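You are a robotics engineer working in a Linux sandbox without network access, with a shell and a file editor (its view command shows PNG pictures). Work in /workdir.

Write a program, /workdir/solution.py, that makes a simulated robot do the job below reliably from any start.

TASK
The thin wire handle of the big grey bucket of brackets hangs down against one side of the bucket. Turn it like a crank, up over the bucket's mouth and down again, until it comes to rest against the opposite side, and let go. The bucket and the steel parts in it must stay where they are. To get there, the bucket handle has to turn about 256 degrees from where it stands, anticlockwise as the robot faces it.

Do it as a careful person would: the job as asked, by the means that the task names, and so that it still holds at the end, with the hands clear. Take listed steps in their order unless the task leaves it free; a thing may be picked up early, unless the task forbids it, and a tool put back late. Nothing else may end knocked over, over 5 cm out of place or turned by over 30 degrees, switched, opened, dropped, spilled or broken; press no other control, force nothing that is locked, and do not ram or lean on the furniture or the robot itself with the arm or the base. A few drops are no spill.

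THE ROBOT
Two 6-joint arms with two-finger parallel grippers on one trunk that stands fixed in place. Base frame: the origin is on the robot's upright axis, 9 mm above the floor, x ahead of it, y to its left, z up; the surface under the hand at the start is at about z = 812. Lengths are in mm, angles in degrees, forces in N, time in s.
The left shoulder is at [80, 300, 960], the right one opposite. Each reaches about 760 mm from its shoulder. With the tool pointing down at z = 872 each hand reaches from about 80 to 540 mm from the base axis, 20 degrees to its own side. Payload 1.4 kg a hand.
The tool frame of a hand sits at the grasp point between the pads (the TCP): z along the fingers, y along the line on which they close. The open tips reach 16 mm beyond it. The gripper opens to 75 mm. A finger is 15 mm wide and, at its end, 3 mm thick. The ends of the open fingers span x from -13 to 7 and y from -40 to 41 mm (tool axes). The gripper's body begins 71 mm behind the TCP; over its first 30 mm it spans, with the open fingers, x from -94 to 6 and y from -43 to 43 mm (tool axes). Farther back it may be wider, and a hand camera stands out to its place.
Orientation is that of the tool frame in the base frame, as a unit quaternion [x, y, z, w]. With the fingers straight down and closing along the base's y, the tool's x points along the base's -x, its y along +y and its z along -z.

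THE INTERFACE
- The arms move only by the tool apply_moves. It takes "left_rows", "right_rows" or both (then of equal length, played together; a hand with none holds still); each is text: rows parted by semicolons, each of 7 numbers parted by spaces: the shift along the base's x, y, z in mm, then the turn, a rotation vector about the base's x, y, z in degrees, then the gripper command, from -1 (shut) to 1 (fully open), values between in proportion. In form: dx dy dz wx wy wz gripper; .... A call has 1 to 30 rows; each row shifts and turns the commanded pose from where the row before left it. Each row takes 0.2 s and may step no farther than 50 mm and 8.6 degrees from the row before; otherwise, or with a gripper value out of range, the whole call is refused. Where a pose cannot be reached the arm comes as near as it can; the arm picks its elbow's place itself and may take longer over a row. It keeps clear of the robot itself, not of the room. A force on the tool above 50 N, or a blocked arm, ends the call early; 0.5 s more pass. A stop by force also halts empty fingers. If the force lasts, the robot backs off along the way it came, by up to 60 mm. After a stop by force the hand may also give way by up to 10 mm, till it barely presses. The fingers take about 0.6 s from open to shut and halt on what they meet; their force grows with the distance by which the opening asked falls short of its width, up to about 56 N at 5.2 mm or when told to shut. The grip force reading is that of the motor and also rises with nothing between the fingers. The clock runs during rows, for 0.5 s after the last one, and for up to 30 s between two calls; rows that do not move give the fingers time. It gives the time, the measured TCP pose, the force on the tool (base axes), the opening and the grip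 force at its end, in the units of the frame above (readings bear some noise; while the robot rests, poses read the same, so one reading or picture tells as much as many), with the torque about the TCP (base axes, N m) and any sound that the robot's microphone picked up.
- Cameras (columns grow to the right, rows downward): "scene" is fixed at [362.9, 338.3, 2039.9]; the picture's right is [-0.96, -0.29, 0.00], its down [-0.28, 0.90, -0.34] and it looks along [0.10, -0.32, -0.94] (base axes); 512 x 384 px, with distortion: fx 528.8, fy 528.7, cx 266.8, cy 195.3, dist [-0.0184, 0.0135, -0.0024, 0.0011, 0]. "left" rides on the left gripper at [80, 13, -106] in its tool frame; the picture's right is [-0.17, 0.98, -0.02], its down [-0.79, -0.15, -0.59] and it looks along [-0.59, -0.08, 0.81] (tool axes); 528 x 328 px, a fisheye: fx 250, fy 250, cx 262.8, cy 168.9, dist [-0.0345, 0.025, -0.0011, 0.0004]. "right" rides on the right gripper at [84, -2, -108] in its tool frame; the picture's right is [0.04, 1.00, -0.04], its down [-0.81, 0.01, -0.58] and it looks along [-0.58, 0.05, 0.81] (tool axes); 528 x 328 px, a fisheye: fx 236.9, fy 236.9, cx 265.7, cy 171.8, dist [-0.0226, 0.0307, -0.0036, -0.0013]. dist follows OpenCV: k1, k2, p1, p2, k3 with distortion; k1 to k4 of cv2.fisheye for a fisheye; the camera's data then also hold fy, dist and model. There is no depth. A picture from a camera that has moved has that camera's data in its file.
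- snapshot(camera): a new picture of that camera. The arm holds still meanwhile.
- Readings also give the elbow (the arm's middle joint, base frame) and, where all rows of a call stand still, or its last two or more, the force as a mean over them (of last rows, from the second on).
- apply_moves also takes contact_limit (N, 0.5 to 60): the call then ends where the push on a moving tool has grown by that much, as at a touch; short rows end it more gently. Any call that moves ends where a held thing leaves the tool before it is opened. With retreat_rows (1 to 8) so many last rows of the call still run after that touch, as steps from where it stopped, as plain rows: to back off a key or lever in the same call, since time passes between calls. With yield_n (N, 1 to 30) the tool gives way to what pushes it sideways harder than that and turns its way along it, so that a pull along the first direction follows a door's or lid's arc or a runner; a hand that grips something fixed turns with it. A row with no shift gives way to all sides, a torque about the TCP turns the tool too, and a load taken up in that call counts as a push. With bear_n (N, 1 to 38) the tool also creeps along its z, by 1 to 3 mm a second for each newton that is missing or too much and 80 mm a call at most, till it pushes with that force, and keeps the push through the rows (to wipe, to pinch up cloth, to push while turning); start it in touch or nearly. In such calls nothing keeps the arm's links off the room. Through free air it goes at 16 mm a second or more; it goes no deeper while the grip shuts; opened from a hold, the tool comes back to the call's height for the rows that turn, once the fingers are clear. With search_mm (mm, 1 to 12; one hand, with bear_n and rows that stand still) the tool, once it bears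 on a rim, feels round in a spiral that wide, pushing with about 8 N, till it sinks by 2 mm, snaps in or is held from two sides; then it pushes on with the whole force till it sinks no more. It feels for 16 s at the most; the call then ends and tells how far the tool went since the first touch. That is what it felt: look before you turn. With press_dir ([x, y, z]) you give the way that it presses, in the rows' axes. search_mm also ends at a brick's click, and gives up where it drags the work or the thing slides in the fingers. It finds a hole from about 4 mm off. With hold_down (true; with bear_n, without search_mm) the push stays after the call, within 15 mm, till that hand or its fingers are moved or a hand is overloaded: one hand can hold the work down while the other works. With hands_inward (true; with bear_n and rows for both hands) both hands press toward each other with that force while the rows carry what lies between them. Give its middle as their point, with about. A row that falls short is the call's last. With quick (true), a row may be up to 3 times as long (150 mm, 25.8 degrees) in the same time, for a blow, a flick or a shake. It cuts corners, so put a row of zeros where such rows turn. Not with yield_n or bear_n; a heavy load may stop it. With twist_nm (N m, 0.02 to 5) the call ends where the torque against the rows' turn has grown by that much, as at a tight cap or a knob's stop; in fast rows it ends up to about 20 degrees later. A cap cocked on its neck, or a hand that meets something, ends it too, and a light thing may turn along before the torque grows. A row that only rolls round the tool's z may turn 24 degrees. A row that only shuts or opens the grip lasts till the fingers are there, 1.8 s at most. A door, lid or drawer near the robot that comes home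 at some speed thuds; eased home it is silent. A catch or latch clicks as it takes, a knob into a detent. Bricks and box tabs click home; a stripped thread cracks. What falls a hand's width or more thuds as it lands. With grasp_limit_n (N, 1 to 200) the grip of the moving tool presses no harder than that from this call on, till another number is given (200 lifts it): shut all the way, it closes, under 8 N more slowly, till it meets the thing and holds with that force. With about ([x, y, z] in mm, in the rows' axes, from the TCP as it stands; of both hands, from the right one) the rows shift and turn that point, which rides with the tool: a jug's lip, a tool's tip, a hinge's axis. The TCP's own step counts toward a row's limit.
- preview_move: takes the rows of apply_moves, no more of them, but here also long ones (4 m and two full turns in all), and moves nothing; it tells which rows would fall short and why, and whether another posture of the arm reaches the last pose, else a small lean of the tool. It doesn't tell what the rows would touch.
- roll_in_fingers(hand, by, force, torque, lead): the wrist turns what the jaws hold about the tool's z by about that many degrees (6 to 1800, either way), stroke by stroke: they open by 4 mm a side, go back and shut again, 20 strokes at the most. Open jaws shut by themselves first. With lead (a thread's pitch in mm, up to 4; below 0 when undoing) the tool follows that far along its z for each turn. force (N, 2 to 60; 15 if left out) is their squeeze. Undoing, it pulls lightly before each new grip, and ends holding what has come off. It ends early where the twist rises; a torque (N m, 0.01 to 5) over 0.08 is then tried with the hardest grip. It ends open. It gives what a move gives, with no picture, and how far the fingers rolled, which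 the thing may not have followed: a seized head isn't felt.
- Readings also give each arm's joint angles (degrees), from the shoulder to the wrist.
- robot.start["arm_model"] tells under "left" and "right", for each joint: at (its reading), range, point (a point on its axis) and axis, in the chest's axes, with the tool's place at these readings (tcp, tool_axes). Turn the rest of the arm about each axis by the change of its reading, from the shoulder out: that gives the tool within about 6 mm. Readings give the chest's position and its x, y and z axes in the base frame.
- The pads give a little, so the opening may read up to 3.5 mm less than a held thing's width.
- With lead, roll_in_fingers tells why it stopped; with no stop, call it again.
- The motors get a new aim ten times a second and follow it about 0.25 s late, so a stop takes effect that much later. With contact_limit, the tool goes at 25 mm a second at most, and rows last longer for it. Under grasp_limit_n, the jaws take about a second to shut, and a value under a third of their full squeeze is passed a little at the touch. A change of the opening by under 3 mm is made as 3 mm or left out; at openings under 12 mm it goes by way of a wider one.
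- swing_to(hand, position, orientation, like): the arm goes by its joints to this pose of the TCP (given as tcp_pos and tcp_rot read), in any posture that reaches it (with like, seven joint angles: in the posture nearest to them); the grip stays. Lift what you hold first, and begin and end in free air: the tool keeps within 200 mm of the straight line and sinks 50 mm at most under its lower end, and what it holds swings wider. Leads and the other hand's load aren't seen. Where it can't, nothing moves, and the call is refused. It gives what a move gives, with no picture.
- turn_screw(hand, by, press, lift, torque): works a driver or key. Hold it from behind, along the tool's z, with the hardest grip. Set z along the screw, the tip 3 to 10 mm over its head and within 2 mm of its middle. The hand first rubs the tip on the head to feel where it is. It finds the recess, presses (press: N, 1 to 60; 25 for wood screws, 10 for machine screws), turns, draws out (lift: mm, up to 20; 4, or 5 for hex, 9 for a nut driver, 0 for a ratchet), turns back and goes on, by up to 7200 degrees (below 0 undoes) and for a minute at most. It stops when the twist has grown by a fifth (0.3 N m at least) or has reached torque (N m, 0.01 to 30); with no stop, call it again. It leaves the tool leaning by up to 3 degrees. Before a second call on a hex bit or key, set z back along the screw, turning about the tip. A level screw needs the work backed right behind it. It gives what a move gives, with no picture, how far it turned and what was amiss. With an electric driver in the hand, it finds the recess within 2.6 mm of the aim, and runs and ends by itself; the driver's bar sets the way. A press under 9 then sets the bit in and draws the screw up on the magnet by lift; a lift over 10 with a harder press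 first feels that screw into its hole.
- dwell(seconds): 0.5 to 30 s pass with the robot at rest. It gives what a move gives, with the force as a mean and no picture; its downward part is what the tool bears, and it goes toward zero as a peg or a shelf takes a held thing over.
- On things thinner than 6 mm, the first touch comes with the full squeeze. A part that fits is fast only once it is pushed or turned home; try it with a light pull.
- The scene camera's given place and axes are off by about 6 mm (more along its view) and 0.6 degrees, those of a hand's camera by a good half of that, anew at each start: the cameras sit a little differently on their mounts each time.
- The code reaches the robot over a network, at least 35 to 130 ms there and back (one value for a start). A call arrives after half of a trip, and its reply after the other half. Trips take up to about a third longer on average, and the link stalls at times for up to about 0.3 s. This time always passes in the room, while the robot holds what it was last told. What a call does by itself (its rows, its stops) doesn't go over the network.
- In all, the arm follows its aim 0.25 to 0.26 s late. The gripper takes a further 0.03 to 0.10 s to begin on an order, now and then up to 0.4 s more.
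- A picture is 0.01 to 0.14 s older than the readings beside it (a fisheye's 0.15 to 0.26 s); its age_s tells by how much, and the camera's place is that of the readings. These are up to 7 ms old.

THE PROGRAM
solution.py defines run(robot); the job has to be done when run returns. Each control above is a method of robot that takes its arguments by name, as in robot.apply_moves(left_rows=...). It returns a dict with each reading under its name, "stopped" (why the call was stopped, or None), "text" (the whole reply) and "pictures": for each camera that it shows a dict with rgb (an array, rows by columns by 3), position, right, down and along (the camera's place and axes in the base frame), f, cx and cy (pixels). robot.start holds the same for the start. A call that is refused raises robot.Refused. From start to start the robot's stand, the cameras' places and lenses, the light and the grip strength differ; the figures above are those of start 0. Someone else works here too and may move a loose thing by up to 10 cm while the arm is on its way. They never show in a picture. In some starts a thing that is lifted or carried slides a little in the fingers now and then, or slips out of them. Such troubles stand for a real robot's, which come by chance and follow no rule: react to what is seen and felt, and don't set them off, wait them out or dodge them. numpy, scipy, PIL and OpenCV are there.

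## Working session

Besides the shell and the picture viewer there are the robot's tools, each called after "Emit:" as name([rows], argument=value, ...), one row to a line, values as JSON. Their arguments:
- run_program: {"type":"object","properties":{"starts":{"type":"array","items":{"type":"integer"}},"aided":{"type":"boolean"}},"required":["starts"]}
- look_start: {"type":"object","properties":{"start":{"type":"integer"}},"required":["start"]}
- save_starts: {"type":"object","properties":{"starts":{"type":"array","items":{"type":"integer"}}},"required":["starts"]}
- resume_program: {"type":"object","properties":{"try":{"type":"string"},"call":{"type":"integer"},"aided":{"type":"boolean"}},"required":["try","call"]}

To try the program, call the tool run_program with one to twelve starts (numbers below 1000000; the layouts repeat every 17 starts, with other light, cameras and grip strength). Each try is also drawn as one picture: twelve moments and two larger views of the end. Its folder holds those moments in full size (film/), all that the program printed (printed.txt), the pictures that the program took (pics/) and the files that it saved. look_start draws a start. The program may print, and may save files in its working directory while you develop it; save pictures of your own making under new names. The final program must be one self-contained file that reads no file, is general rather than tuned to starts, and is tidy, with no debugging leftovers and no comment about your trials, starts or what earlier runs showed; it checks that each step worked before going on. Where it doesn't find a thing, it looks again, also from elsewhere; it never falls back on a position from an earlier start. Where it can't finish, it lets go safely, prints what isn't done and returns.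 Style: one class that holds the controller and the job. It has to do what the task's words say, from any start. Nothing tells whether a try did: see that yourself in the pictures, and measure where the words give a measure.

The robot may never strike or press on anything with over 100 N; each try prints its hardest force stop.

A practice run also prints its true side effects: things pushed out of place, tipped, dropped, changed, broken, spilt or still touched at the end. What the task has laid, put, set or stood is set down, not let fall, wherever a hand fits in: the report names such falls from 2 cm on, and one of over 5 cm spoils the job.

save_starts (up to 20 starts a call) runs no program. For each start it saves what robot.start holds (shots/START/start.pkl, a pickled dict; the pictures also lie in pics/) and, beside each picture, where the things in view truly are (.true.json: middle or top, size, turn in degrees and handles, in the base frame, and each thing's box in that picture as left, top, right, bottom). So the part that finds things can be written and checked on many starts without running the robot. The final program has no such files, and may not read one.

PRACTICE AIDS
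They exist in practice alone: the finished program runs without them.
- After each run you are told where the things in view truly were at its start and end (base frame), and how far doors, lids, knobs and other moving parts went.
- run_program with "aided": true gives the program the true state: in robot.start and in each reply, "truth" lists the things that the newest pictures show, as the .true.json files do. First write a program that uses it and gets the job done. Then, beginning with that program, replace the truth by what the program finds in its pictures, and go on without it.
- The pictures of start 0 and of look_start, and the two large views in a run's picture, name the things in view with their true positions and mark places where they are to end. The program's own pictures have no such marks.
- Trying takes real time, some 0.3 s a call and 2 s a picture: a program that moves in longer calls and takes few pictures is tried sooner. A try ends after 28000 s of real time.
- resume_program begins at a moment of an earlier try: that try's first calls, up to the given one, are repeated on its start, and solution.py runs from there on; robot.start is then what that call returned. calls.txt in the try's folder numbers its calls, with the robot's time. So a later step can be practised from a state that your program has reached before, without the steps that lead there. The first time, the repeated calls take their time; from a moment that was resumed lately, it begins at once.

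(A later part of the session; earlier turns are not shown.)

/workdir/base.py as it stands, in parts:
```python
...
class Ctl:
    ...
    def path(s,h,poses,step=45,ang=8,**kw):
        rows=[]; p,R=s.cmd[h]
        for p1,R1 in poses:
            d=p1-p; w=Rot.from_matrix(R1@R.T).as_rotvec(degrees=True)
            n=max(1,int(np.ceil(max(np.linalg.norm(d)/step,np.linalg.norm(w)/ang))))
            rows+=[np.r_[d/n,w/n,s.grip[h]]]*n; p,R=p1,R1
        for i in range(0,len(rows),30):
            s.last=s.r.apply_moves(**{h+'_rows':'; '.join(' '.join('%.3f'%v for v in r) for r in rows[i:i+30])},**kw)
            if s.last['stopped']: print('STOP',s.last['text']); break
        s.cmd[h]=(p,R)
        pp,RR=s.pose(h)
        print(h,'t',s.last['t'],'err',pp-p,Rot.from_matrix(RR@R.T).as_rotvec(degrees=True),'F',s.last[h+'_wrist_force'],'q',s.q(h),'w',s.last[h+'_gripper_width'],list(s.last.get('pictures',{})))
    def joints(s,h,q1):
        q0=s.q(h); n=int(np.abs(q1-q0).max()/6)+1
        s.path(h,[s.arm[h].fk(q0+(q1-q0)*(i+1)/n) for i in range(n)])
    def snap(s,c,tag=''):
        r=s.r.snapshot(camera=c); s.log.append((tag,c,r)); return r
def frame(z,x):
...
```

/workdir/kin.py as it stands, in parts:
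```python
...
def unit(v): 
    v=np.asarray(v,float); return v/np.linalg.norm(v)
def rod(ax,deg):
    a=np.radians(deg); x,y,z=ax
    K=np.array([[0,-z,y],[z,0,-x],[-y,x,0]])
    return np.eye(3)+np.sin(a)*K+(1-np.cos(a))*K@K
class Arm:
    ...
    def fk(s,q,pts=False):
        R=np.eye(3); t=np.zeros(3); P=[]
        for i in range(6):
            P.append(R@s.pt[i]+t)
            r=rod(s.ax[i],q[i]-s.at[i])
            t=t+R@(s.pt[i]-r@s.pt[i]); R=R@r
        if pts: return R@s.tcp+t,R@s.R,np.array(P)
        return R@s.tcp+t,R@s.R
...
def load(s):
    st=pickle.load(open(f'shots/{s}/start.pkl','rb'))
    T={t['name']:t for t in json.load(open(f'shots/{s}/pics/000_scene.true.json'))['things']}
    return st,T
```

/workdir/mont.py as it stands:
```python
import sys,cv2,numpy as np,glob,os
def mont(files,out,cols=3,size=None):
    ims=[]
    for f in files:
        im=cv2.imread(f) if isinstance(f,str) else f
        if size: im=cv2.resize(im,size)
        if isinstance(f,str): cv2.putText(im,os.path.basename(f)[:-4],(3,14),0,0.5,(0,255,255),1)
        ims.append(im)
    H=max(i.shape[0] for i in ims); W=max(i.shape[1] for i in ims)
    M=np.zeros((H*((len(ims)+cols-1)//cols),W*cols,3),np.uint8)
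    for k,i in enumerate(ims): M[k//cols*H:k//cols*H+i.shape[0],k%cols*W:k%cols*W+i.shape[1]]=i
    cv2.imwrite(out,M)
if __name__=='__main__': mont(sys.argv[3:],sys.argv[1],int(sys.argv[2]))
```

View /workdir/m.png

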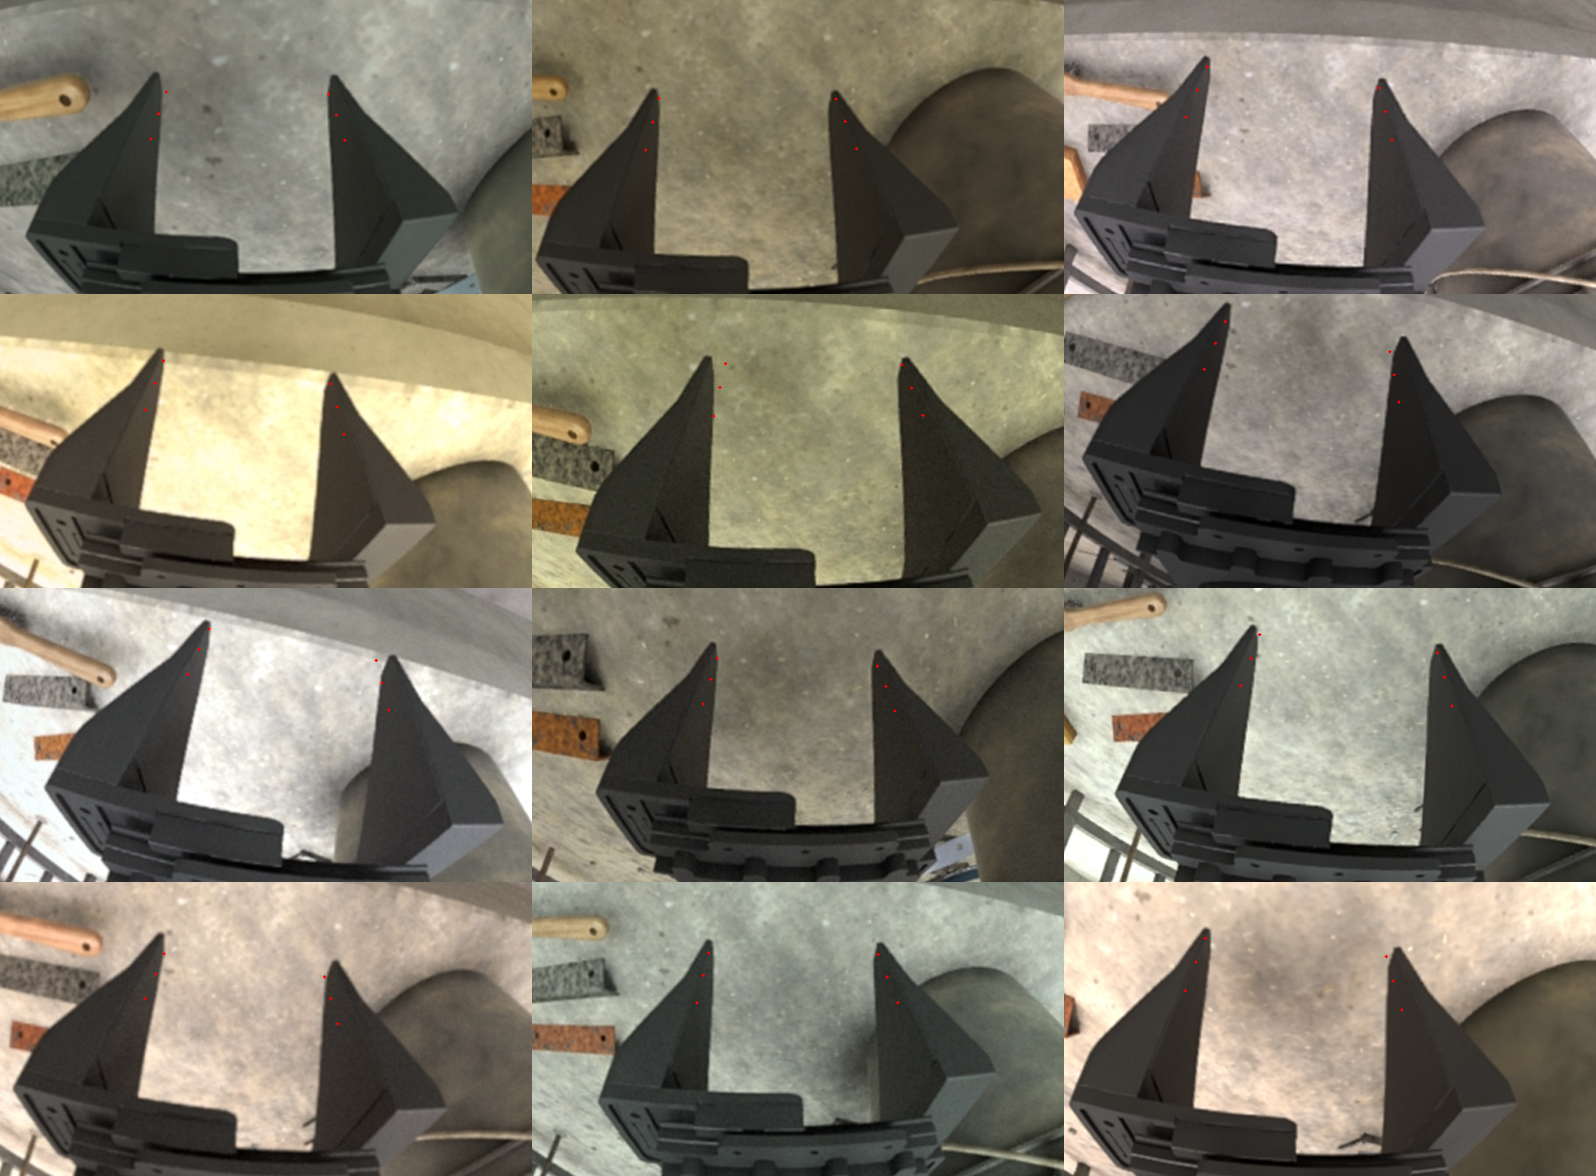

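```bash
cd /workdir; cat > plan.py <<'E'
LOW=np.array([-60,-70,12,-84,18,-116.]); HIGH=np.array([110,100,165,84,166,116.])
def solve(arm,f,q0):
    r=least_squares(lambda q:f(*arm.fk(q)),np.clip(q0,LOW+.5,HIGH-.5),bounds=(LOW,HIGH),xtol=1e-4,ftol=1e-5)
    return r.x
def wire(C,a,D,th,phi):
    t=np.radians(th); ph=np.radians(phi); sd=np.cross(Z,a); r=np.cos(t)*sd+np.sin(t)*Z
    return C+D*(.53*np.cos(ph)*a+.5724*np.sin(ph)*r), unit(-.53*np.sin(ph)*a+.5724*np.cos(ph)*r)
def grasp_q(arm,C,a,D,th,back,q0,phi=48):
    P,tan=wire(C,a,D,th,phi); t=np.radians(th); sd=np.cross(Z,a)
    z=-unit(a+0.6*np.cos(t)*sd+0.35*(0.5+0.5*np.sin(t))**2*Z); y=unit(np.cross(tan,z))
    def f(p,R): return np.r_[(p+back*z-P)*3,R[:,1]@tan*100,(R[:,2]-z)*60,(R[:,1]-y)*10]
    q=solve(arm,f,q0); return q,f(*arm.fk(q))
def survey_q(arm,C,a,D,cam_p,cam_d,q0,side=22,dist=1.2):
    o=C+rod(Z,side)@a*D*dist+Z*0.05*D
    def f(p,R):
        c=p+R@cam_p; d=unit(C+a*.4*D+Z*0.12*D-c)
        return np.r_[(c-o),(R@cam_d-d)*600,R[2,1]*100]
    q=solve(arm,f,q0); return q,f(*arm.fk(q))
E
cat > t5.py <<'E'
from kin import *
Z=np.array([0,0,1.])
exec(open('plan.py').read())
np.set_printoptions(precision=0,suppress=True,linewidth=170)
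for s in range(17):
    st,T=load(s); arm=Arm(st,'right'); h=T['bucket handle']; D=T['bucket']['size'][0]
    C=np.array(h['pivot']); a=unit(h['axis'])
    q,e=survey_q(arm,C,a,D,np.array([84,-7,-108]),unit([-.6,.06,.8]),np.array([20,-20,100,50,80,0.]))
    print(s,'survey',q,e,arm.fk(q)[0],end=' ')
    q,e=grasp_q(arm,C,a,D,-38,70,np.array([0,30,120,-60,40,110.])); print('pre',q,e[:7])
    Q=[];Es=[]
    for th in range(-38,222,4):
        q,e=grasp_q(arm,C,a,D,th,6,q); Q.append(q); Es.append(e)
    Q=np.array(Q); print('     ',Q.min(0),Q.max(0),np.abs(np.diff(Q,axis=0)).max(0),np.abs(Es).max(0)[:7])
E
python3 t5.py
```

```text
0 survey [ 18. -14.  98.  44.  59. -23.] [ 0.  0. -0.  0.  0.  0.  0.] [ 367. -123. 1127.] pre [  1.  24. 137. -68.  38. 116.] [ 0. -0. -0. -0. -0.  0. -1.]
      [   3.    9.   27.  -63.   34. -116.] [ 72.  46. 126.  50. 165. 116.] [3. 3. 4. 6. 5. 5.] [0. 0. 0. 0. 0. 0. 1.]
1 survey [  3. -13. 122.  26.  49. -33.] [-0. -0.  0.  0.  0.  0. -0.] [ 391. -189. 1018.] pre [-14.  45. 134. -84.  25. 112.] [ 0. -0.  0. -0. -0.  0. -2.]
      [  -9.   -6.  102.  -83.   25. -116.] [ 65.  51. 126.  10. 160. 116.] [3. 2. 2. 5. 6. 5.] [0. 0. 0. 0. 0. 0. 0.]
2 survey [  6.   6. 112.  19.  47. -36.] [-0. -0. -0. -0. -0. -0.  0.] [ 459. -162.  980.] pre [ -8.  60. 112. -80.  26. 116.] [-0. -0.  0. -0. -0.  0. -0.]
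      [  -4.    7.   94.  -79.   24. -116.] [ 61.  63. 111.   1. 150. 116.] [3. 2. 1. 4. 5. 4.] [0. 0. 0. 0. 0. 0. 1.]
3 survey [  6.   4.  90.  40.  50. -32.] [-0.  0.  0. -0. -0. -0. -0.] [ 464. -170. 1089.] pre [ -7.  42. 113. -64.  32. 116.] [-0. -0.  0. -0. -0.  0. -0.]
      [  -4.   21.   54.  -58.   29. -116.] [ 59.  50. 102.  33. 154. 116.] [3. 1. 2. 4. 5. 4.] [0. 0. 0. 0. 0. 0. 1.]
4 survey [  6.  -8. 102.  37.  54. -27.] [0. 0. 0. 0. 0. 0. 0.] [ 423. -177. 1090.] pre [ -9.  35. 128. -71.  35. 116.] [-0. -0. -0. -0. -0.  0. -0.]
      [  -6.   11.   58.  -66.   32. -116.] [ 61.  49. 118.  32. 160. 116.] [3. 2. 3. 5. 5. 5.] [0. 0. 0. 0. 0. 0. 1.]
5 survey [  6.  -1. 113.  22.  50. -31.] [-0.  0. -0.  0.  0.  0. -0.] [ 443. -172. 1012.] pre [ -9.  52. 121. -81.  30. 116.] [-0. -0.  0. -0. -0.  0. -0.]
      [  -6.    6.   92.  -74.   28. -116.] [ 61.  56. 111.   9. 155. 116.] [3. 2. 2. 4. 5. 4.] [0. 0. 0. 0. 0. 0. 0.]
6 survey [ -2.   5. 107.  24.  48. -35.] [-0.  0. -0.  0.  0.  0. -0.] [ 477. -222. 1008.] pre [-16.  55. 113. -76.  27. 116.] [-0. -0.  0. -0. -0.  0. -0.]
      [ -12.    9.   89.  -73.   25. -116.] [ 52.  58. 108.   8. 151. 116.] [3. 2. 2. 4. 5. 4.] [0. 0. 0. 0. 0. 0. 1.]
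7 survey [ 12. -31. 113.  47.  58. -23.] [ 0.  0.  0. -0. -0. -0. -0.] [ 304. -172. 1108.] pre [-12.  17. 157. -82.  31. 116.] [-0. -0. -0. -0. -0.  0. -0.]
      [  -8.  -12.   65.  -77.   30. -115.] [ 74.  39. 148.  40. 166. 116.] [ 4.  2.  5. 12.  6. 10.] [0. 0. 0. 0. 0. 6. 4.]
8 survey [  2.  -5. 120.  23.  46. -38.] [-0.  0. -0.  0.  0.  0. -0.] [ 418. -190.  993.] pre [-13.  54. 124. -84.  23. 114.] [-0. -0.  0. -0. -0.  0. -1.]
      [  -8.   -2.  105.  -82.   23. -116.] [ 63.  57. 118.   4. 155. 116.] [3. 2. 1. 4. 5. 4.] [0. 0. 0. 0. 0. 0. 0.]
9 survey [  8. -10. 122.  19.  52. -29.] [ 0. -0.  0.  0.  0.  0.  0.] [ 406. -164. 1006.] pre [ -9.  48. 131. -84.  30. 112.] [ 0. -0.  0. -0. -0.  0. -2.]
      [  -5.   -1.   96.  -82.   28. -116.] [ 65.  56. 122.   7. 160. 116.] [3. 2. 2. 4. 5. 5.] [0. 0. 0. 0. 0. 0. 1.]
10 survey [ -3.  -6. 119.  26.  45. -39.] [-0. -0. -0.  0.  0.  0. -0.] [ 421. -223. 1001.] pre [-18.  52. 125. -84.  22. 115.] [ 0. -0.  0. -0. -0.  0. -1.]
      [ -13.   -4.  105.  -83.   22. -116.] [ 59.  55. 121.   6. 155. 116.] [3. 2. 1. 4. 5. 4.] [0. 0. 0. 0. 0. 0. 0.]
11 survey [  3. -28. 113.  49.  50. -32.] [-0.  0. -0.  0.  0.  0. -0.] [ 320. -197. 1098.] pre [-16.  23. 151. -82.  26. 116.] [-0. -0.  0. -0. -0.  0. -0.]
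      [ -11.  -11.   79.  -77.   25. -116.] [ 73.  37. 143.  33. 166. 116.] [4. 2. 4. 8. 6. 7.] [0. 0. 0. 0. 0. 3. 2.]
12 survey [  6. -16. 105.  41.  55. -26.] [ 0.  0.  0.  0.  0.  0. -0.] [ 384. -183. 1104.] pre [-11.  27. 139. -74.  33. 116.] [-0. -0. -0. -0. -0.  0. -0.]
      [  -8.    3.   62.  -69.   31. -116.] [ 64.  43. 129.  35. 164. 116.] [3. 2. 3. 6. 5. 5.] [0. 0. 0. 0. 0. 0. 1.]
13 survey [  2. -16. 107.  43.  51. -31.] [-0.  0. -0.  0.  0.  0. -0.] [ 380. -202. 1094.] pre [-14.  30. 138. -76.  29. 116.] [-0. -0. -0. -0. -0.  0. -0.]
      [ -11.   -0.   74.  -71.   27. -116.] [ 64.  42. 129.  31. 163. 116.] [4. 2. 2. 5. 6. 5.] [0. 0. 0. 0. 0. 0. 1.]
14 survey [  6. -13. 105.  39.  54. -27.] [ 0. -0. -0.  0.  0.  0.  0.] [ 400. -183. 1094.] pre [-11.  31. 135. -74.  33. 116.] [-0. -0.  0. -0. -0.  0. -0.]
      [  -8.    5.   65.  -69.   31. -116.] [ 63.  45. 125.  31. 163. 116.] [3. 2. 3. 5. 5. 5.] [0. 0. 0. 0. 0. 0. 1.]
15 survey [ -3.  -2. 116.  22.  48. -35.] [-0.  0. -0.  0.  0.  0. -0.] [ 448. -230. 1001.] pre [-18.  54. 121. -83.  26. 116.] [-0. -0.  0. -0. -0.  0. -0.]
      [ -14.    2.  100.  -78.   25. -116.] [ 54.  56. 114.   5. 154. 116.] [3. 2. 1. 4. 5. 4.] [0. 0. 0. 0. 0. 0. 0.]
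16 survey [ -2.   1. 116.  18.  49. -34.] [ 0. -0.  0. -0. -0. -0.  0.] [ 460. -223.  987.] pre [-17.  57. 118. -83.  27. 116.] [-0. -0.  0. -0. -0.  0. -0.]
      [ -13.    5.   99.  -77.   26. -116.] [ 53.  60. 110.   2. 153. 116.] [3. 2. 1. 4. 5. 4.] [0. 0. 0. 0. 0. 0. 0.]
```

```bash
cd /workdir; cat base.py plan.py | sed "s/^        print(h,'t',s.last/        if 0: print(h,'t',s.last/; s/s.log.append((tag,c,r))/s.log.append((tag,c,r,s.last,s.cmd['right']))/" > solution.py; cat >> solution.py <<'E'
def run(robot):
    c=Ctl(robot); c.log.append(robot.start)
    T={t['name']:t for t in robot.start['truth']}; h=T['bucket handle']; D=T['bucket']['size'][0]
    C=np.array(h['pivot']); a=unit(h['axis']); arm=c.arm['right']
    p,Rm=c.cmd['right']; pic=robot.start['pictures']['right']; cp=(pic['position']-p)@Rm; cd=pic['along']@Rm
    c.grip['right']=-0.5
    c.path('right',[(p+[-10,-10,20],Rm)]*3); c.snap('right','fingers')
    c.grip['right']=1
    c.path('right',[(p+[-60,-20,140],Rm)])
    p,Rm=c.cmd['left']; c.path('left',[(p+[-20,30,100],Rm),(p+[-100,220,120],Rm)])
    qs,e=survey_q(arm,C,a,D,cp,cd,np.array([20,-20,100,50,80,0.]),dist=1.3)
    c.joints('right',qs); c.snap('right','survey'); c.snap('scene','survey')
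    q=np.array([0,30,120,-60,40,110.])
    def g(th,back=6):
        nonlocal q
        q,e=grasp_q(arm,C,a,D,th,back,q); return arm.fk(q)
    c.grip['right']=0.0
    g(-38,70); c.joints('right',q); c.snap('right','pre')
    c.path('right',[g(-38,30)],step=8); c.snap('right','near')
    c.path('right',[g(-38,6)],step=5); c.snap('right','at')
    c.grip['right']=-1
    c.path('right',[g(-38,6)]*3); c.snap('right','shut')
    for th0 in range(-38,218,32):
        c.path('right',[g(t) for t in np.arange(th0+4,th0+33,4)]); c.snap('right',th0+32)
    print('w',c.last['right_gripper_width'])
    c.grip['right']=0
    c.path('right',[g(218)]*3)
    c.path('right',[g(218,30),g(218,70)],step=10); c.snap('right','back')
    c.path('right',[g(t,80) for t in range(210,90,-8)]); c.joints('right',qs); c.snap('right','end')
    pickle.dump(c.log,open('log.pkl','wb'))
E
```

```text
(no output)
```

Emit:
run_program(starts=[102,104,105,106,108,109,110,113,117,118], aided=true)

```text
start 102: the program ran to its end; ended at 48 s after 37 calls; force stops 0; side effects: none; picture: runs/005_start102/film.png
truly, at the start (base frame, mm): bucket handle middle [627.0, -43.0, 994.0], turned to -38.0 degrees (shut -38.0, open 218.0); bare bracket middle [548.0, 133.0, 829.0], turned -165.0 degrees; scaly bracket middle [537.0, -486.0, 827.0], turned -76.0 degrees; rusty bracket middle [553.0, 114.0, 911.0], turned 18.0 degrees; wide bolt strap middle [521.0, 112.0, 1012.0], turned 15.0 degrees; rusty bracket middle [524.0, 102.0, 998.0], turned 15.0 degrees; wire brush middle [437.0, -528.0, 832.0], turned -81.0 degrees; bare bracket middle [508.0, 50.0, 870.0], turned -72.0 degrees; bare bracket middle [554.0, 71.0, 870.0], turned -75.0 degrees; rusty bracket middle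 [525.0, 59.0, 952.0], turned 107.0 degrees; bucket middle [567.0, 74.0, 971.0], turned 47.0 degrees; bare bracket middle [573.0, 74.0, 952.0], turned 106.0 degrees; rusty bracket middle [603.0, 85.0, 870.0], turned -74.0 degrees; wide bolt strap middle [569.0, 81.0, 1001.0], turned 107.0 degrees; bare bracket middle [621.0, 92.0, 952.0], turned 108.0 degrees; rust-spotted bracket middle [651.0, -475.0, 827.0], turned -55.0 degrees
truly, at the end (base frame, mm): bucket handle middle [507.0, 191.0, 994.0], turned to 218.0 degrees (shut -38.0, open 218.0); narrow bolt strap middle [498.0, 54.0, 1028.0], turned 16.0 degrees; wide bolt strap middle [581.0, 9.0, 994.0], turned -8.0 degrees; narrow bolt strap middle [573.0, 4.0, 985.0], turned 174.0 degrees; bare bracket middle [562.0, 38.0, 998.0], turned 12.0 degrees; rusty bracket middle [525.0, 59.0, 952.0], turned 107.0 degrees; rusty bracket middle [524.0, 101.0, 998.0], turned 15.0 degrees; wide bolt strap middle [521.0, 112.0, 1012.0], turned 15.0 degrees; wide bolt strap middle [569.0, 81.0, 1001.0], turned 107.0 degrees; bare bracket middle [508.0, 50.0, 870.0], turned -72.0 degrees; bucket middle [567.0, 74.0, 971.0], turned 47.0 degrees; bare bracket middle [583.0, 17.0, 911.0], turned 14.0 degrees; bare bracket middle [573.0, 74.0, 952.0], turned 106.0 degrees; bare bracket middle [554.0, 71.0, 870.0], turned -75.0 degrees; rusty bracket middle [553.0, 114.0, 911.0], turned 18.0 degrees; bare bracket middle [621.0, 92.0, 952.0], turned 108.0 degrees
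truly, parts that move: bucket handle turns from -38 (shut) to 218 (open) degrees: -38 at the start, -38 to 218 on the way, 218 at the end
w 4.2

start 104: the program ran to its end; ended at 44 s after 38 calls; force stops 0; side effects: the hand isn't clear of bucket bail; picture: runs/005_start104/film.png
truly, at the start (base frame, mm): bucket handle middle [667.0, -96.0, 865.0], turned to -38.0 degrees (shut -38.0, open 218.0); narrow bolt strap middle [551.0, -20.0, 893.0], turned 20.0 degrees; wide bolt strap middle [568.0, 30.0, 880.0], turned 19.0 degrees; scaly bracket middle [616.0, -477.0, 722.0], turned -79.0 degrees; wide bolt strap middle [625.0, -54.0, 865.0], turned -5.0 degrees; rusty bracket middle [571.0, 21.0, 868.0], turned 19.0 degrees; wire brush middle [527.0, -537.0, 727.0], turned -90.0 degrees; narrow bolt strap middle [618.0, -59.0, 857.0], turned 179.0 degrees; rusty bracket middle [574.0, -15.0, 829.0], turned 111.0 degrees; bare bracket middle [607.0, -31.0, 868.0], turned 16.0 degrees; rusty bracket middle [595.0, 34.0, 794.0], turned 22.0 degrees; bare bracket middle [560.0, -24.0, 759.0], turned -69.0 degrees; bare bracket middle [589.0, 49.0, 724.0], turned -161.0 degrees; wide bolt strap middle [610.0, 6.0, 870.0], turned 110.0 degrees; bucket middle [609.0, 0.0, 845.0], turned 51.0 degrees; bare bracket middle [614.0, 1.0, 829.0], turned 110.0 degrees
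truly, at the end (base frame, mm): bucket handle middle [550.0, 94.0, 865.0], turned to 218.0 degrees (shut -38.0, open 218.0); wide bolt strap middle [567.0, 28.0, 880.0], turned 20.0 degrees; rusty bracket middle [571.0, 19.0, 868.0], turned 20.0 degrees; narrow bolt strap middle [552.0, -23.0, 893.0], turned 21.0 degrees; rusty bracket middle [574.0, -17.0, 829.0], turned 112.0 degrees; bare bracket middle [560.0, -26.0, 759.0], turned -68.0 degrees; rusty bracket middle [594.0, 32.0, 794.0], turned 23.0 degrees; bucket middle [609.0, -1.0, 845.0], turned 52.0 degrees; bare bracket middle [608.0, -32.0, 868.0], turned 16.0 degrees; wide bolt strap middle [610.0, 5.0, 870.0], turned 111.0 degrees; bare bracket middle [614.0, -1.0, 829.0], turned 111.0 degrees; bare bracket middle [598.0, -5.0, 759.0], turned -70.0 degrees; bare bracket middle [616.0, -6.0, 794.0], turned 20.0 degrees; narrow bolt strap middle [619.0, -61.0, 857.0], turned 179.0 degrees; bare bracket middle [589.0, 47.0, 724.0], turned -160.0 degrees; wide bolt strap middle [626.0, -55.0, 865.0], turned -4.0 degrees
truly, parts that move: bucket handle turns from -38 (shut) to 218 (open) degrees: -38 at the start, -38 to 218 on the way, 218 at the end
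w 3.8

start 105: the program crashed; ended at 0 s after 0 calls; force stops 0; side effects: none; picture: runs/005_start105/film.png
truly, at the start (base frame, mm): bucket handle middle [714.0, -102.0, 960.0], turned to -38.0 degrees (shut -38.0, open 218.0); wire brush middle [518.0, -573.0, 805.0], turned -99.0 degrees; wide bolt strap middle [615.0, 49.0, 977.0], turned 14.0 degrees; scaly bracket middle [617.0, -540.0, 800.0], turned -102.0 degrees; bare bracket middle [641.0, 68.0, 802.0], turned -166.0 degrees; rusty bracket middle [617.0, 39.0, 964.0], turned 14.0 degrees; rusty bracket middle [645.0, 50.0, 881.0], turned 17.0 degrees; bare bracket middle [601.0, -11.0, 841.0], turned -74.0 degrees; narrow bolt strap middle [591.0, -6.0, 992.0], turned 15.0 degrees; wide bolt strap middle [670.0, -51.0, 961.0], turned -10.0 degrees; rusty bracket middle [617.0, -2.0, 920.0], turned 106.0 degrees; bare bracket middle [672.0, -43.0, 881.0], turned 13.0 degrees; narrow bolt strap middle [662.0, -56.0, 952.0], turned 174.0 degrees; bare bracket middle [653.0, -23.0, 964.0], turned 11.0 degrees; bare bracket middle [646.0, 9.0, 841.0], turned -76.0 degrees; rusty bracket middle [665.0, -26.0, 802.0], turned -165.0 degrees
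truly, at the end (base frame, mm): bucket handle middle [714.0, -102.0, 960.0], turned to -38.0 degrees (shut -38.0, open 218.0); wire brush middle [518.0, -573.0, 805.0], turned -99.0 degrees; wide bolt strap middle [615.0, 49.0, 977.0], turned 14.0 degrees; scaly bracket middle [617.0, -540.0, 800.0], turned -102.0 degrees; bare bracket middle [641.0, 68.0, 802.0], turned -166.0 degrees; rusty bracket middle [617.0, 39.0, 964.0], turned 14.0 degrees; rusty bracket middle [645.0, 50.0, 881.0], turned 17.0 degrees; bare bracket middle [601.0, -11.0, 841.0], turned -74.0 degrees; narrow bolt strap middle [591.0, -6.0, 992.0], turned 15.0 degrees; wide bolt strap middle [670.0, -51.0, 961.0], turned -10.0 degrees; rusty bracket middle [617.0, -2.0, 920.0], turned 106.0 degrees; bare bracket middle [672.0, -43.0, 881.0], turned 13.0 degrees; narrow bolt strap middle [662.0, -56.0, 952.0], turned 174.0 degrees; bare bracket middle [653.0, -23.0, 964.0], turned 11.0 degrees; bare bracket middle [646.0, 9.0, 841.0], turned -76.0 degrees; rusty bracket middle [665.0, -26.0, 802.0], turned -165.0 degrees
truly, parts that move: bucket handle turns from -38 (shut) to 218 (open) degrees: -38 at the start, -38 to -38 on the way, -38 at the end
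Traceback (most recent call last):
  File "solution.py", line 77, in run
    T={t['name']:t for t in robot.start['truth']}; h=T['bucket handle']; D=T['bucket']['size'][0]
                                                                           ~^^^^^^^^^^
KeyError: 'bucket'

start 106: the program crashed; ended at 0 s after 0 calls; force stops 0; side effects: none; picture: runs/005_start106/film.png
truly, at the start (base frame, mm): bucket handle middle [680.0, -130.0, 961.0], turned to -38.0 degrees (shut -38.0, open 218.0); scaly bracket middle [552.0, -547.0, 800.0], turned -96.0 degrees; bare bracket middle [574.0, -30.0, 841.0], turned -78.0 degrees; wide bolt strap middle [640.0, -76.0, 961.0], turned -14.0 degrees; narrow bolt strap middle [565.0, -25.0, 993.0], turned 10.0 degrees; wire brush middle [461.0, -589.0, 805.0], turned -99.0 degrees; bare bracket middle [643.0, -68.0, 881.0], turned 8.0 degrees; narrow bolt strap middle [632.0, -80.0, 952.0], turned 169.0 degrees; rusty bracket middle [591.0, -23.0, 920.0], turned 101.0 degrees; wide bolt strap middle [593.0, 29.0, 978.0], turned 9.0 degrees; bare bracket middle [625.0, -46.0, 964.0], turned 6.0 degrees; bare bracket middle [621.0, 46.0, 801.0], turned -171.0 degrees; rusty bracket middle [595.0, 18.0, 964.0], turned 9.0 degrees; rusty bracket middle [638.0, -51.0, 801.0], turned -170.0 degrees; rusty bracket middle [624.0, 28.0, 881.0], turned 12.0 degrees; bare bracket middle [621.0, -14.0, 841.0], turned -81.0 degrees
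truly, at the end (base frame, mm): bucket handle middle [680.0, -130.0, 961.0], turned to -38.0 degrees (shut -38.0, open 218.0); scaly bracket middle [552.0, -547.0, 800.0], turned -96.0 degrees; bare bracket middle [574.0, -30.0, 841.0], turned -78.0 degrees; wide bolt strap middle [640.0, -76.0, 961.0], turned -14.0 degrees; narrow bolt strap middle [565.0, -25.0, 993.0], turned 10.0 degrees; wire brush middle [461.0, -589.0, 805.0], turned -99.0 degrees; bare bracket middle [643.0, -68.0, 881.0], turned 8.0 degrees; narrow bolt strap middle [632.0, -80.0, 952.0], turned 169.0 degrees; rusty bracket middle [591.0, -23.0, 920.0], turned 101.0 degrees; wide bolt strap middle [593.0, 29.0, 978.0], turned 9.0 degrees; bare bracket middle [625.0, -46.0, 964.0], turned 6.0 degrees; bare bracket middle [621.0, 46.0, 801.0], turned -171.0 degrees; rusty bracket middle [595.0, 18.0, 964.0], turned 9.0 degrees; rusty bracket middle [638.0, -51.0, 801.0], turned -170.0 degrees; rusty bracket middle [624.0, 28.0, 881.0], turned 12.0 degrees; bare bracket middle [621.0, -14.0, 841.0], turned -81.0 degrees
truly, parts that move: bucket handle turns from -38 (shut) to 218 (open) degrees: -38 at the start, -38 to -38 on the way, -38 at the end
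Traceback (most recent call last):
  File "solution.py", line 77, in run
    T={t['name']:t for t in robot.start['truth']}; h=T['bucket handle']; D=T['bucket']['size'][0]
                                                                           ~^^^^^^^^^^
KeyError: 'bucket'

start 108: the program ran to its end; ended at 50 s after 37 calls; force stops 0; side effects: none; picture: runs/005_start108/film.png
truly, at the start (base frame, mm): bucket handle middle [702.0, -187.0, 889.0], turned to -38.0 degrees (shut -38.0, open 218.0); narrow bolt strap middle [597.0, -91.0, 918.0], turned 11.0 degrees; wide bolt strap middle [666.0, -137.0, 889.0], turned -14.0 degrees; rusty bracket middle [620.0, -89.0, 852.0], turned 101.0 degrees; bare bracket middle [605.0, -96.0, 780.0], turned -78.0 degrees; narrow bolt strap middle [658.0, -141.0, 881.0], turned 169.0 degrees; bare bracket middle [652.0, -111.0, 892.0], turned 6.0 degrees; rusty bracket middle [623.0, -52.0, 892.0], turned 9.0 degrees; bucket middle [659.0, -80.0, 869.0], turned 42.0 degrees; wide bolt strap middle [622.0, -43.0, 904.0], turned 10.0 degrees; bare bracket middle [664.0, -80.0, 852.0], turned 101.0 degrees; bare bracket middle [647.0, -81.0, 780.0], turned -80.0 degrees; bare bracket middle [665.0, -86.0, 816.0], turned 10.0 degrees; wide bolt strap middle [661.0, -74.0, 894.0], turned 101.0 degrees; wire brush middle [496.0, -589.0, 749.0], turned -101.0 degrees; rusty bracket middle [649.0, -43.0, 816.0], turned 12.0 degrees
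truly, at the end (base frame, mm): bucket handle middle [616.0, 27.0, 889.0], turned to 218.0 degrees (shut -38.0, open 218.0); narrow bolt strap middle [597.0, -92.0, 918.0], turned 11.0 degrees; wide bolt strap middle [666.0, -137.0, 889.0], turned -14.0 degrees; narrow bolt strap middle [658.0, -142.0, 881.0], turned 169.0 degrees; bare bracket middle [652.0, -111.0, 892.0], turned 6.0 degrees; rusty bracket middle [621.0, -90.0, 852.0], turned 101.0 degrees; rusty bracket middle [623.0, -52.0, 892.0], turned 9.0 degrees; wide bolt strap middle [622.0, -43.0, 904.0], turned 9.0 degrees; wide bolt strap middle [661.0, -74.0, 894.0], turned 101.0 degrees; bucket middle [659.0, -80.0, 868.0], turned 42.0 degrees; bare bracket middle [664.0, -80.0, 852.0], turned 101.0 degrees; bare bracket middle [605.0, -96.0, 780.0], turned -78.0 degrees; bare bracket middle [665.0, -86.0, 816.0], turned 10.0 degrees; bare bracket middle [647.0, -81.0, 780.0], turned -80.0 degrees; rusty bracket middle [649.0, -43.0, 816.0], turned 13.0 degrees; bare bracket middle [707.0, -68.0, 852.0], turned 103.0 degrees
truly, parts that move: bucket handle turns from -38 (shut) to 218 (open) degrees: -38 at the start, -38 to 218 on the way, 218 at the end
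w 4.0

start 109: the program ran to its end; ended at 49 s after 37 calls; force stops 0; side effects: none; picture: runs/005_start109/film.png
truly, at the start (base frame, mm): bucket handle middle [560.0, -123.0, 978.0], turned to -38.0 degrees (shut -38.0, open 218.0); scaly bracket middle [450.0, -535.0, 817.0], turned -89.0 degrees; wide bolt strap middle [520.0, -68.0, 979.0], turned -14.0 degrees; narrow bolt strap middle [513.0, -72.0, 970.0], turned 169.0 degrees; wide bolt strap middle [473.0, 37.0, 995.0], turned 9.0 degrees; rusty bracket middle [475.0, 26.0, 982.0], turned 9.0 degrees; bare bracket middle [505.0, -39.0, 982.0], turned 6.0 degrees; rusty bracket middle [471.0, -15.0, 938.0], turned 101.0 degrees; rust-spotted bracket middle [536.0, -555.0, 817.0], turned -91.0 degrees; narrow bolt strap middle [445.0, -17.0, 1011.0], turned 10.0 degrees; bucket middle [513.0, -5.0, 956.0], turned 42.0 degrees; bare bracket middle [519.0, -5.0, 938.0], turned 101.0 degrees; wire brush middle [340.0, -580.0, 822.0], turned -99.0 degrees; wide bolt strap middle [516.0, 2.0, 985.0], turned 101.0 degrees; wide bolt strap middle [755.0, -94.0, 807.0], turned -116.0 degrees
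truly, at the end (base frame, mm): bucket handle middle [467.0, 114.0, 978.0], turned to 218.0 degrees (shut -38.0, open 218.0); narrow bolt strap middle [445.0, -17.0, 1011.0], turned 10.0 degrees; wide bolt strap middle [521.0, -68.0, 979.0], turned -14.0 degrees; narrow bolt strap middle [512.0, -72.0, 970.0], turned 169.0 degrees; bare bracket middle [505.0, -39.0, 982.0], turned 6.0 degrees; rusty bracket middle [471.0, -15.0, 938.0], turned 101.0 degrees; rusty bracket middle [475.0, 26.0, 982.0], turned 9.0 degrees; wide bolt strap middle [473.0, 37.0, 995.0], turned 9.0 degrees; wide bolt strap middle [516.0, 2.0, 985.0], turned 101.0 degrees; bucket middle [513.0, -5.0, 956.0], turned 42.0 degrees; bare bracket middle [519.0, -5.0, 938.0], turned 101.0 degrees
truly, parts that move: bucket handle turns from -38 (shut) to 218 (open) degrees: -38 at the start, -38 to 218 on the way, 218 at the end
w 3.7

start 110: the program ran to its end; ended at 43 s after 38 calls; force stops 0; side effects: none; picture: runs/005_start110/film.png
truly, at the start (base frame, mm): bucket handle middle [638.0, -128.0, 874.0], turned to -38.0 degrees (shut -38.0, open 218.0); narrow bolt strap middle [522.0, -46.0, 903.0], turned 18.0 degrees; wide bolt strap middle [596.0, -83.0, 874.0], turned -7.0 degrees; narrow bolt strap middle [589.0, -88.0, 866.0], turned 176.0 degrees; rusty bracket middle [545.0, -41.0, 837.0], turned 108.0 degrees; bare bracket middle [579.0, -58.0, 877.0], turned 13.0 degrees; bare bracket middle [531.0, -49.0, 765.0], turned -71.0 degrees; wide bolt strap middle [541.0, 6.0, 889.0], turned 16.0 degrees; scaly bracket middle [576.0, -519.0, 727.0], turned -87.0 degrees; rusty bracket middle [544.0, -3.0, 877.0], turned 16.0 degrees; bucket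 middle [582.0, -27.0, 854.0], turned 49.0 degrees; bare bracket middle [588.0, -26.0, 837.0], turned 108.0 degrees; bare bracket middle [589.0, -32.0, 801.0], turned 17.0 degrees; wide bolt strap middle [584.0, -20.0, 880.0], turned 108.0 degrees; bare bracket middle [571.0, -29.0, 765.0], turned -74.0 degrees; rusty bracket middle [591.0, -61.0, 729.0], turned -162.0 degrees
truly, at the end (base frame, mm): bucket handle middle [527.0, 75.0, 874.0], turned to 218.0 degrees (shut -38.0, open 218.0); narrow bolt strap middle [522.0, -46.0, 903.0], turned 18.0 degrees; wide bolt strap middle [541.0, 6.0, 889.0], turned 16.0 degrees; rusty bracket middle [544.0, -3.0, 877.0], turned 16.0 degrees; rusty bracket middle [545.0, -41.0, 837.0], turned 108.0 degrees; bare bracket middle [579.0, -58.0, 877.0], turned 13.0 degrees; bare bracket middle [531.0, -49.0, 765.0], turned -71.0 degrees; wide bolt strap middle [584.0, -20.0, 879.0], turned 108.0 degrees; bucket middle [582.0, -27.0, 853.0], turned 49.0 degrees; rusty bracket middle [569.0, 9.0, 801.0], turned 19.0 degrees; bare bracket middle [588.0, -26.0, 837.0], turned 108.0 degrees; narrow bolt strap middle [589.0, -88.0, 866.0], turned 176.0 degrees; wide bolt strap middle [596.0, -83.0, 874.0], turned -7.0 degrees; bare bracket middle [589.0, -32.0, 801.0], turned 17.0 degrees; bare bracket middle [571.0, -29.0, 765.0], turned -74.0 degrees; bare bracket middle [564.0, 25.0, 729.0], turned -164.0 degrees
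truly, parts that move: bucket handle turns from -38 (shut) to 218 (open) degrees: -38 at the start, -38 to 218 on the way, 218 at the end
w 3.6

start 113: the program ran to its end; ended at 53 s after 37 calls; force stops 0; side effects: none; picture: runs/005_start113/film.png
truly, at the start (base frame, mm): bucket handle middle [574.0, -139.0, 969.0], turned to -38.0 degrees (shut -38.0, open 218.0); wide bolt strap middle [533.0, -86.0, 970.0], turned -11.0 degrees; narrow bolt strap middle [525.0, -90.0, 961.0], turned 172.0 degrees; narrow bolt strap middle [455.0, -37.0, 1001.0], turned 12.0 degrees; scaly bracket middle [459.0, -562.0, 807.0], turned -96.0 degrees; bare bracket middle [516.0, -57.0, 972.0], turned 8.0 degrees; wide bolt strap middle [481.0, 17.0, 986.0], turned 11.0 degrees; bucket middle [523.0, -23.0, 946.0], turned 43.0 degrees; rusty bracket middle [484.0, 7.0, 972.0], turned 11.0 degrees; wide bolt strap middle [526.0, -15.0, 975.0], turned 103.0 degrees; rust-spotted bracket middle [573.0, -570.0, 807.0], turned -99.0 degrees; bare bracket middle [576.0, -8.0, 928.0], turned 104.0 degrees; wire brush middle [363.0, -615.0, 814.0], turned -75.0 degrees; wide bolt strap middle [769.0, -104.0, 799.0], turned -114.0 degrees
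truly, at the end (base frame, mm): bucket handle middle [474.0, 98.0, 969.0], turned to 218.0 degrees (shut -38.0, open 218.0); narrow bolt strap middle [453.0, -33.0, 1002.0], turned 11.0 degrees; wide bolt strap middle [530.0, -84.0, 970.0], turned -13.0 degrees; narrow bolt strap middle [522.0, -87.0, 961.0], turned 170.0 degrees; bare bracket middle [514.0, -54.0, 972.0], turned 7.0 degrees; rusty bracket middle [483.0, 11.0, 972.0], turned 10.0 degrees; wide bolt strap middle [481.0, 21.0, 986.0], turned 10.0 degrees; wide bolt strap middle [524.0, -13.0, 975.0], turned 101.0 degrees; bucket middle [522.0, -20.0, 946.0], turned 42.0 degrees; bare bracket middle [575.0, -7.0, 928.0], turned 103.0 degrees
truly, parts that move: bucket handle turns from -38 (shut) to 218 (open) degrees: -38 at the start, -38 to 218 on the way, 218 at the end
w 4.4

start 117: the program ran to its end; ended at 49 s after 37 calls; force stops 0; side effects: none; picture: runs/005_start117/film.png
truly, at the start (base frame, mm): bucket handle middle [672.0, -200.0, 883.0], turned to -38.0 degrees (shut -38.0, open 218.0); narrow bolt strap middle [569.0, -103.0, 912.0], turned 10.0 degrees; wide bolt strap middle [637.0, -150.0, 883.0], turned -15.0 degrees; rusty bracket middle [593.0, -102.0, 846.0], turned 100.0 degrees; narrow bolt strap middle [630.0, -154.0, 875.0], turned 168.0 degrees; bare bracket middle [578.0, -108.0, 774.0], turned -79.0 degrees; bare bracket middle [624.0, -124.0, 886.0], turned 5.0 degrees; rusty bracket middle [597.0, -64.0, 886.0], turned 8.0 degrees; bucket middle [632.0, -93.0, 862.0], turned 41.0 degrees; wide bolt strap middle [596.0, -55.0, 898.0], turned 8.0 degrees; bare bracket middle [637.0, -93.0, 846.0], turned 100.0 degrees; bare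 bracket middle [638.0, -99.0, 810.0], turned 8.0 degrees; bare bracket middle [620.0, -94.0, 774.0], turned -82.0 degrees; wide bolt strap middle [634.0, -87.0, 888.0], turned 100.0 degrees; rusty bracket middle [623.0, -56.0, 810.0], turned 11.0 degrees; scaly bracket middle [555.0, -574.0, 737.0], turned -97.0 degrees
truly, at the end (base frame, mm): bucket handle middle [592.0, 15.0, 883.0], turned to 218.0 degrees (shut -38.0, open 218.0); narrow bolt strap middle [570.0, -103.0, 912.0], turned 9.0 degrees; wide bolt strap middle [637.0, -150.0, 883.0], turned -15.0 degrees; narrow bolt strap middle [630.0, -154.0, 875.0], turned 168.0 degrees; bare bracket middle [624.0, -124.0, 886.0], turned 5.0 degrees; rusty bracket middle [594.0, -102.0, 846.0], turned 100.0 degrees; rusty bracket middle [597.0, -65.0, 886.0], turned 8.0 degrees; wide bolt strap middle [596.0, -55.0, 898.0], turned 8.0 degrees; wide bolt strap middle [634.0, -87.0, 888.0], turned 100.0 degrees; bucket middle [632.0, -93.0, 862.0], turned 41.0 degrees; bare bracket middle [637.0, -93.0, 846.0], turned 100.0 degrees; bare bracket middle [578.0, -108.0, 774.0], turned -79.0 degrees; bare bracket middle [638.0, -99.0, 810.0], turned 8.0 degrees; rusty bracket middle [624.0, -56.0, 810.0], turned 11.0 degrees; bare bracket middle [620.0, -94.0, 774.0], turned -82.0 degrees; bare bracket middle [680.0, -82.0, 846.0], turned 101.0 degrees
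truly, parts that move: bucket handle turns from -38 (shut) to 218 (open) degrees: -38 at the start, -38 to 218 on the way, 218 at the end
w 3.6

start 118: the program ran to its end; ended at 47 s after 37 calls; force stops 0; side effects: none; picture: runs/005_start118/film.png
truly, at the start (base frame, mm): bucket handle middle [683.0, -195.0, 869.0], turned to -38.0 degrees (shut -38.0, open 218.0); narrow bolt strap middle [581.0, -98.0, 898.0], turned 10.0 degrees; wide bolt strap middle [648.0, -145.0, 869.0], turned -15.0 degrees; rusty bracket middle [605.0, -97.0, 833.0], turned 100.0 degrees; narrow bolt strap middle [641.0, -149.0, 861.0], turned 168.0 degrees; bare bracket middle [635.0, -119.0, 872.0], turned 5.0 degrees; bare bracket middle [589.0, -103.0, 761.0], turned -79.0 degrees; rusty bracket middle [608.0, -60.0, 872.0], turned 8.0 degrees; wide bolt strap middle [607.0, -51.0, 884.0], turned 8.0 degrees; bucket middle [642.0, -88.0, 849.0], turned 41.0 degrees; bare bracket middle [648.0, -88.0, 833.0], turned 100.0 degrees; wide bolt strap middle [645.0, -82.0, 875.0], turned 100.0 degrees; bare bracket middle [649.0, -94.0, 797.0], turned 8.0 degrees; bare bracket middle [631.0, -89.0, 761.0], turned -82.0 degrees; rusty bracket middle [646.0, -122.0, 726.0], turned -170.0 degrees; rusty bracket middle [634.0, -52.0, 797.0], turned 11.0 degrees
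truly, at the end (base frame, mm): bucket handle middle [602.0, 19.0, 869.0], turned to 218.0 degrees (shut -38.0, open 218.0); narrow bolt strap middle [581.0, -98.0, 898.0], turned 9.0 degrees; wide bolt strap middle [648.0, -145.0, 869.0], turned -15.0 degrees; narrow bolt strap middle [640.0, -149.0, 861.0], turned 168.0 degrees; bare bracket middle [635.0, -118.0, 872.0], turned 5.0 degrees; rusty bracket middle [605.0, -97.0, 833.0], turned 100.0 degrees; rusty bracket middle [608.0, -60.0, 872.0], turned 8.0 degrees; wide bolt strap middle [607.0, -51.0, 884.0], turned 8.0 degrees; wide bolt strap middle [645.0, -82.0, 875.0], turned 100.0 degrees; bucket middle [643.0, -88.0, 849.0], turned 41.0 degrees; bare bracket middle [648.0, -88.0, 833.0], turned 100.0 degrees; bare bracket middle [589.0, -103.0, 761.0], turned -79.0 degrees; bare bracket middle [649.0, -94.0, 797.0], turned 8.0 degrees; rusty bracket middle [634.0, -52.0, 797.0], turned 11.0 degrees; bare bracket middle [631.0, -89.0, 761.0], turned -82.0 degrees; bare bracket middle [691.0, -77.0, 833.0], turned 101.0 degrees
truly, parts that move: bucket handle turns from -38 (shut) to 218 (open) degrees: -38 at the start, -38 to 218 on the way, 218 at the end
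w 3.4
```

```bash
cd /workdir; cat > data.py <<'E'
import pickle,glob,json,numpy as np
def truth(s):
    return {t['name']:t for t in json.load(open(f'shots/{s%17}/pics/000_scene.true.json'))['things']}
def logs(pat='runs/005_*'):
    for d in sorted(glob.glob(pat+'/log.pkl')):
        yield int(d.split('start')[1].split('/')[0]),pickle.load(open(d,'rb'))
E
python3 -c "
from data import *
from mont import mont
ims=[]
for s,L in logs():
    for e in L[1:]:
        if e[0] in('survey','pre','back','end') and e[1]=='right': ims.append(e[2]['pictures']['right']['rgb'][:,:,::-1])
    print(s,L[-1][3]['right_tcp_pos'])
mont(ims,'m.png',4,(360,224))"
```

```text
102 [335.8, -145.7, 1115.9]
104 [418.5, 28.6, 871.8]
108 [461.5, -246.0, 1014.8]
109 [281.2, -196.7, 1101.1]
110 [347.7, -14.2, 913.9]
113 [296.4, -219.8, 1110.7]
117 [427.5, -248.9, 1000.4]
118 [448.5, -255.1, 981.1]
```

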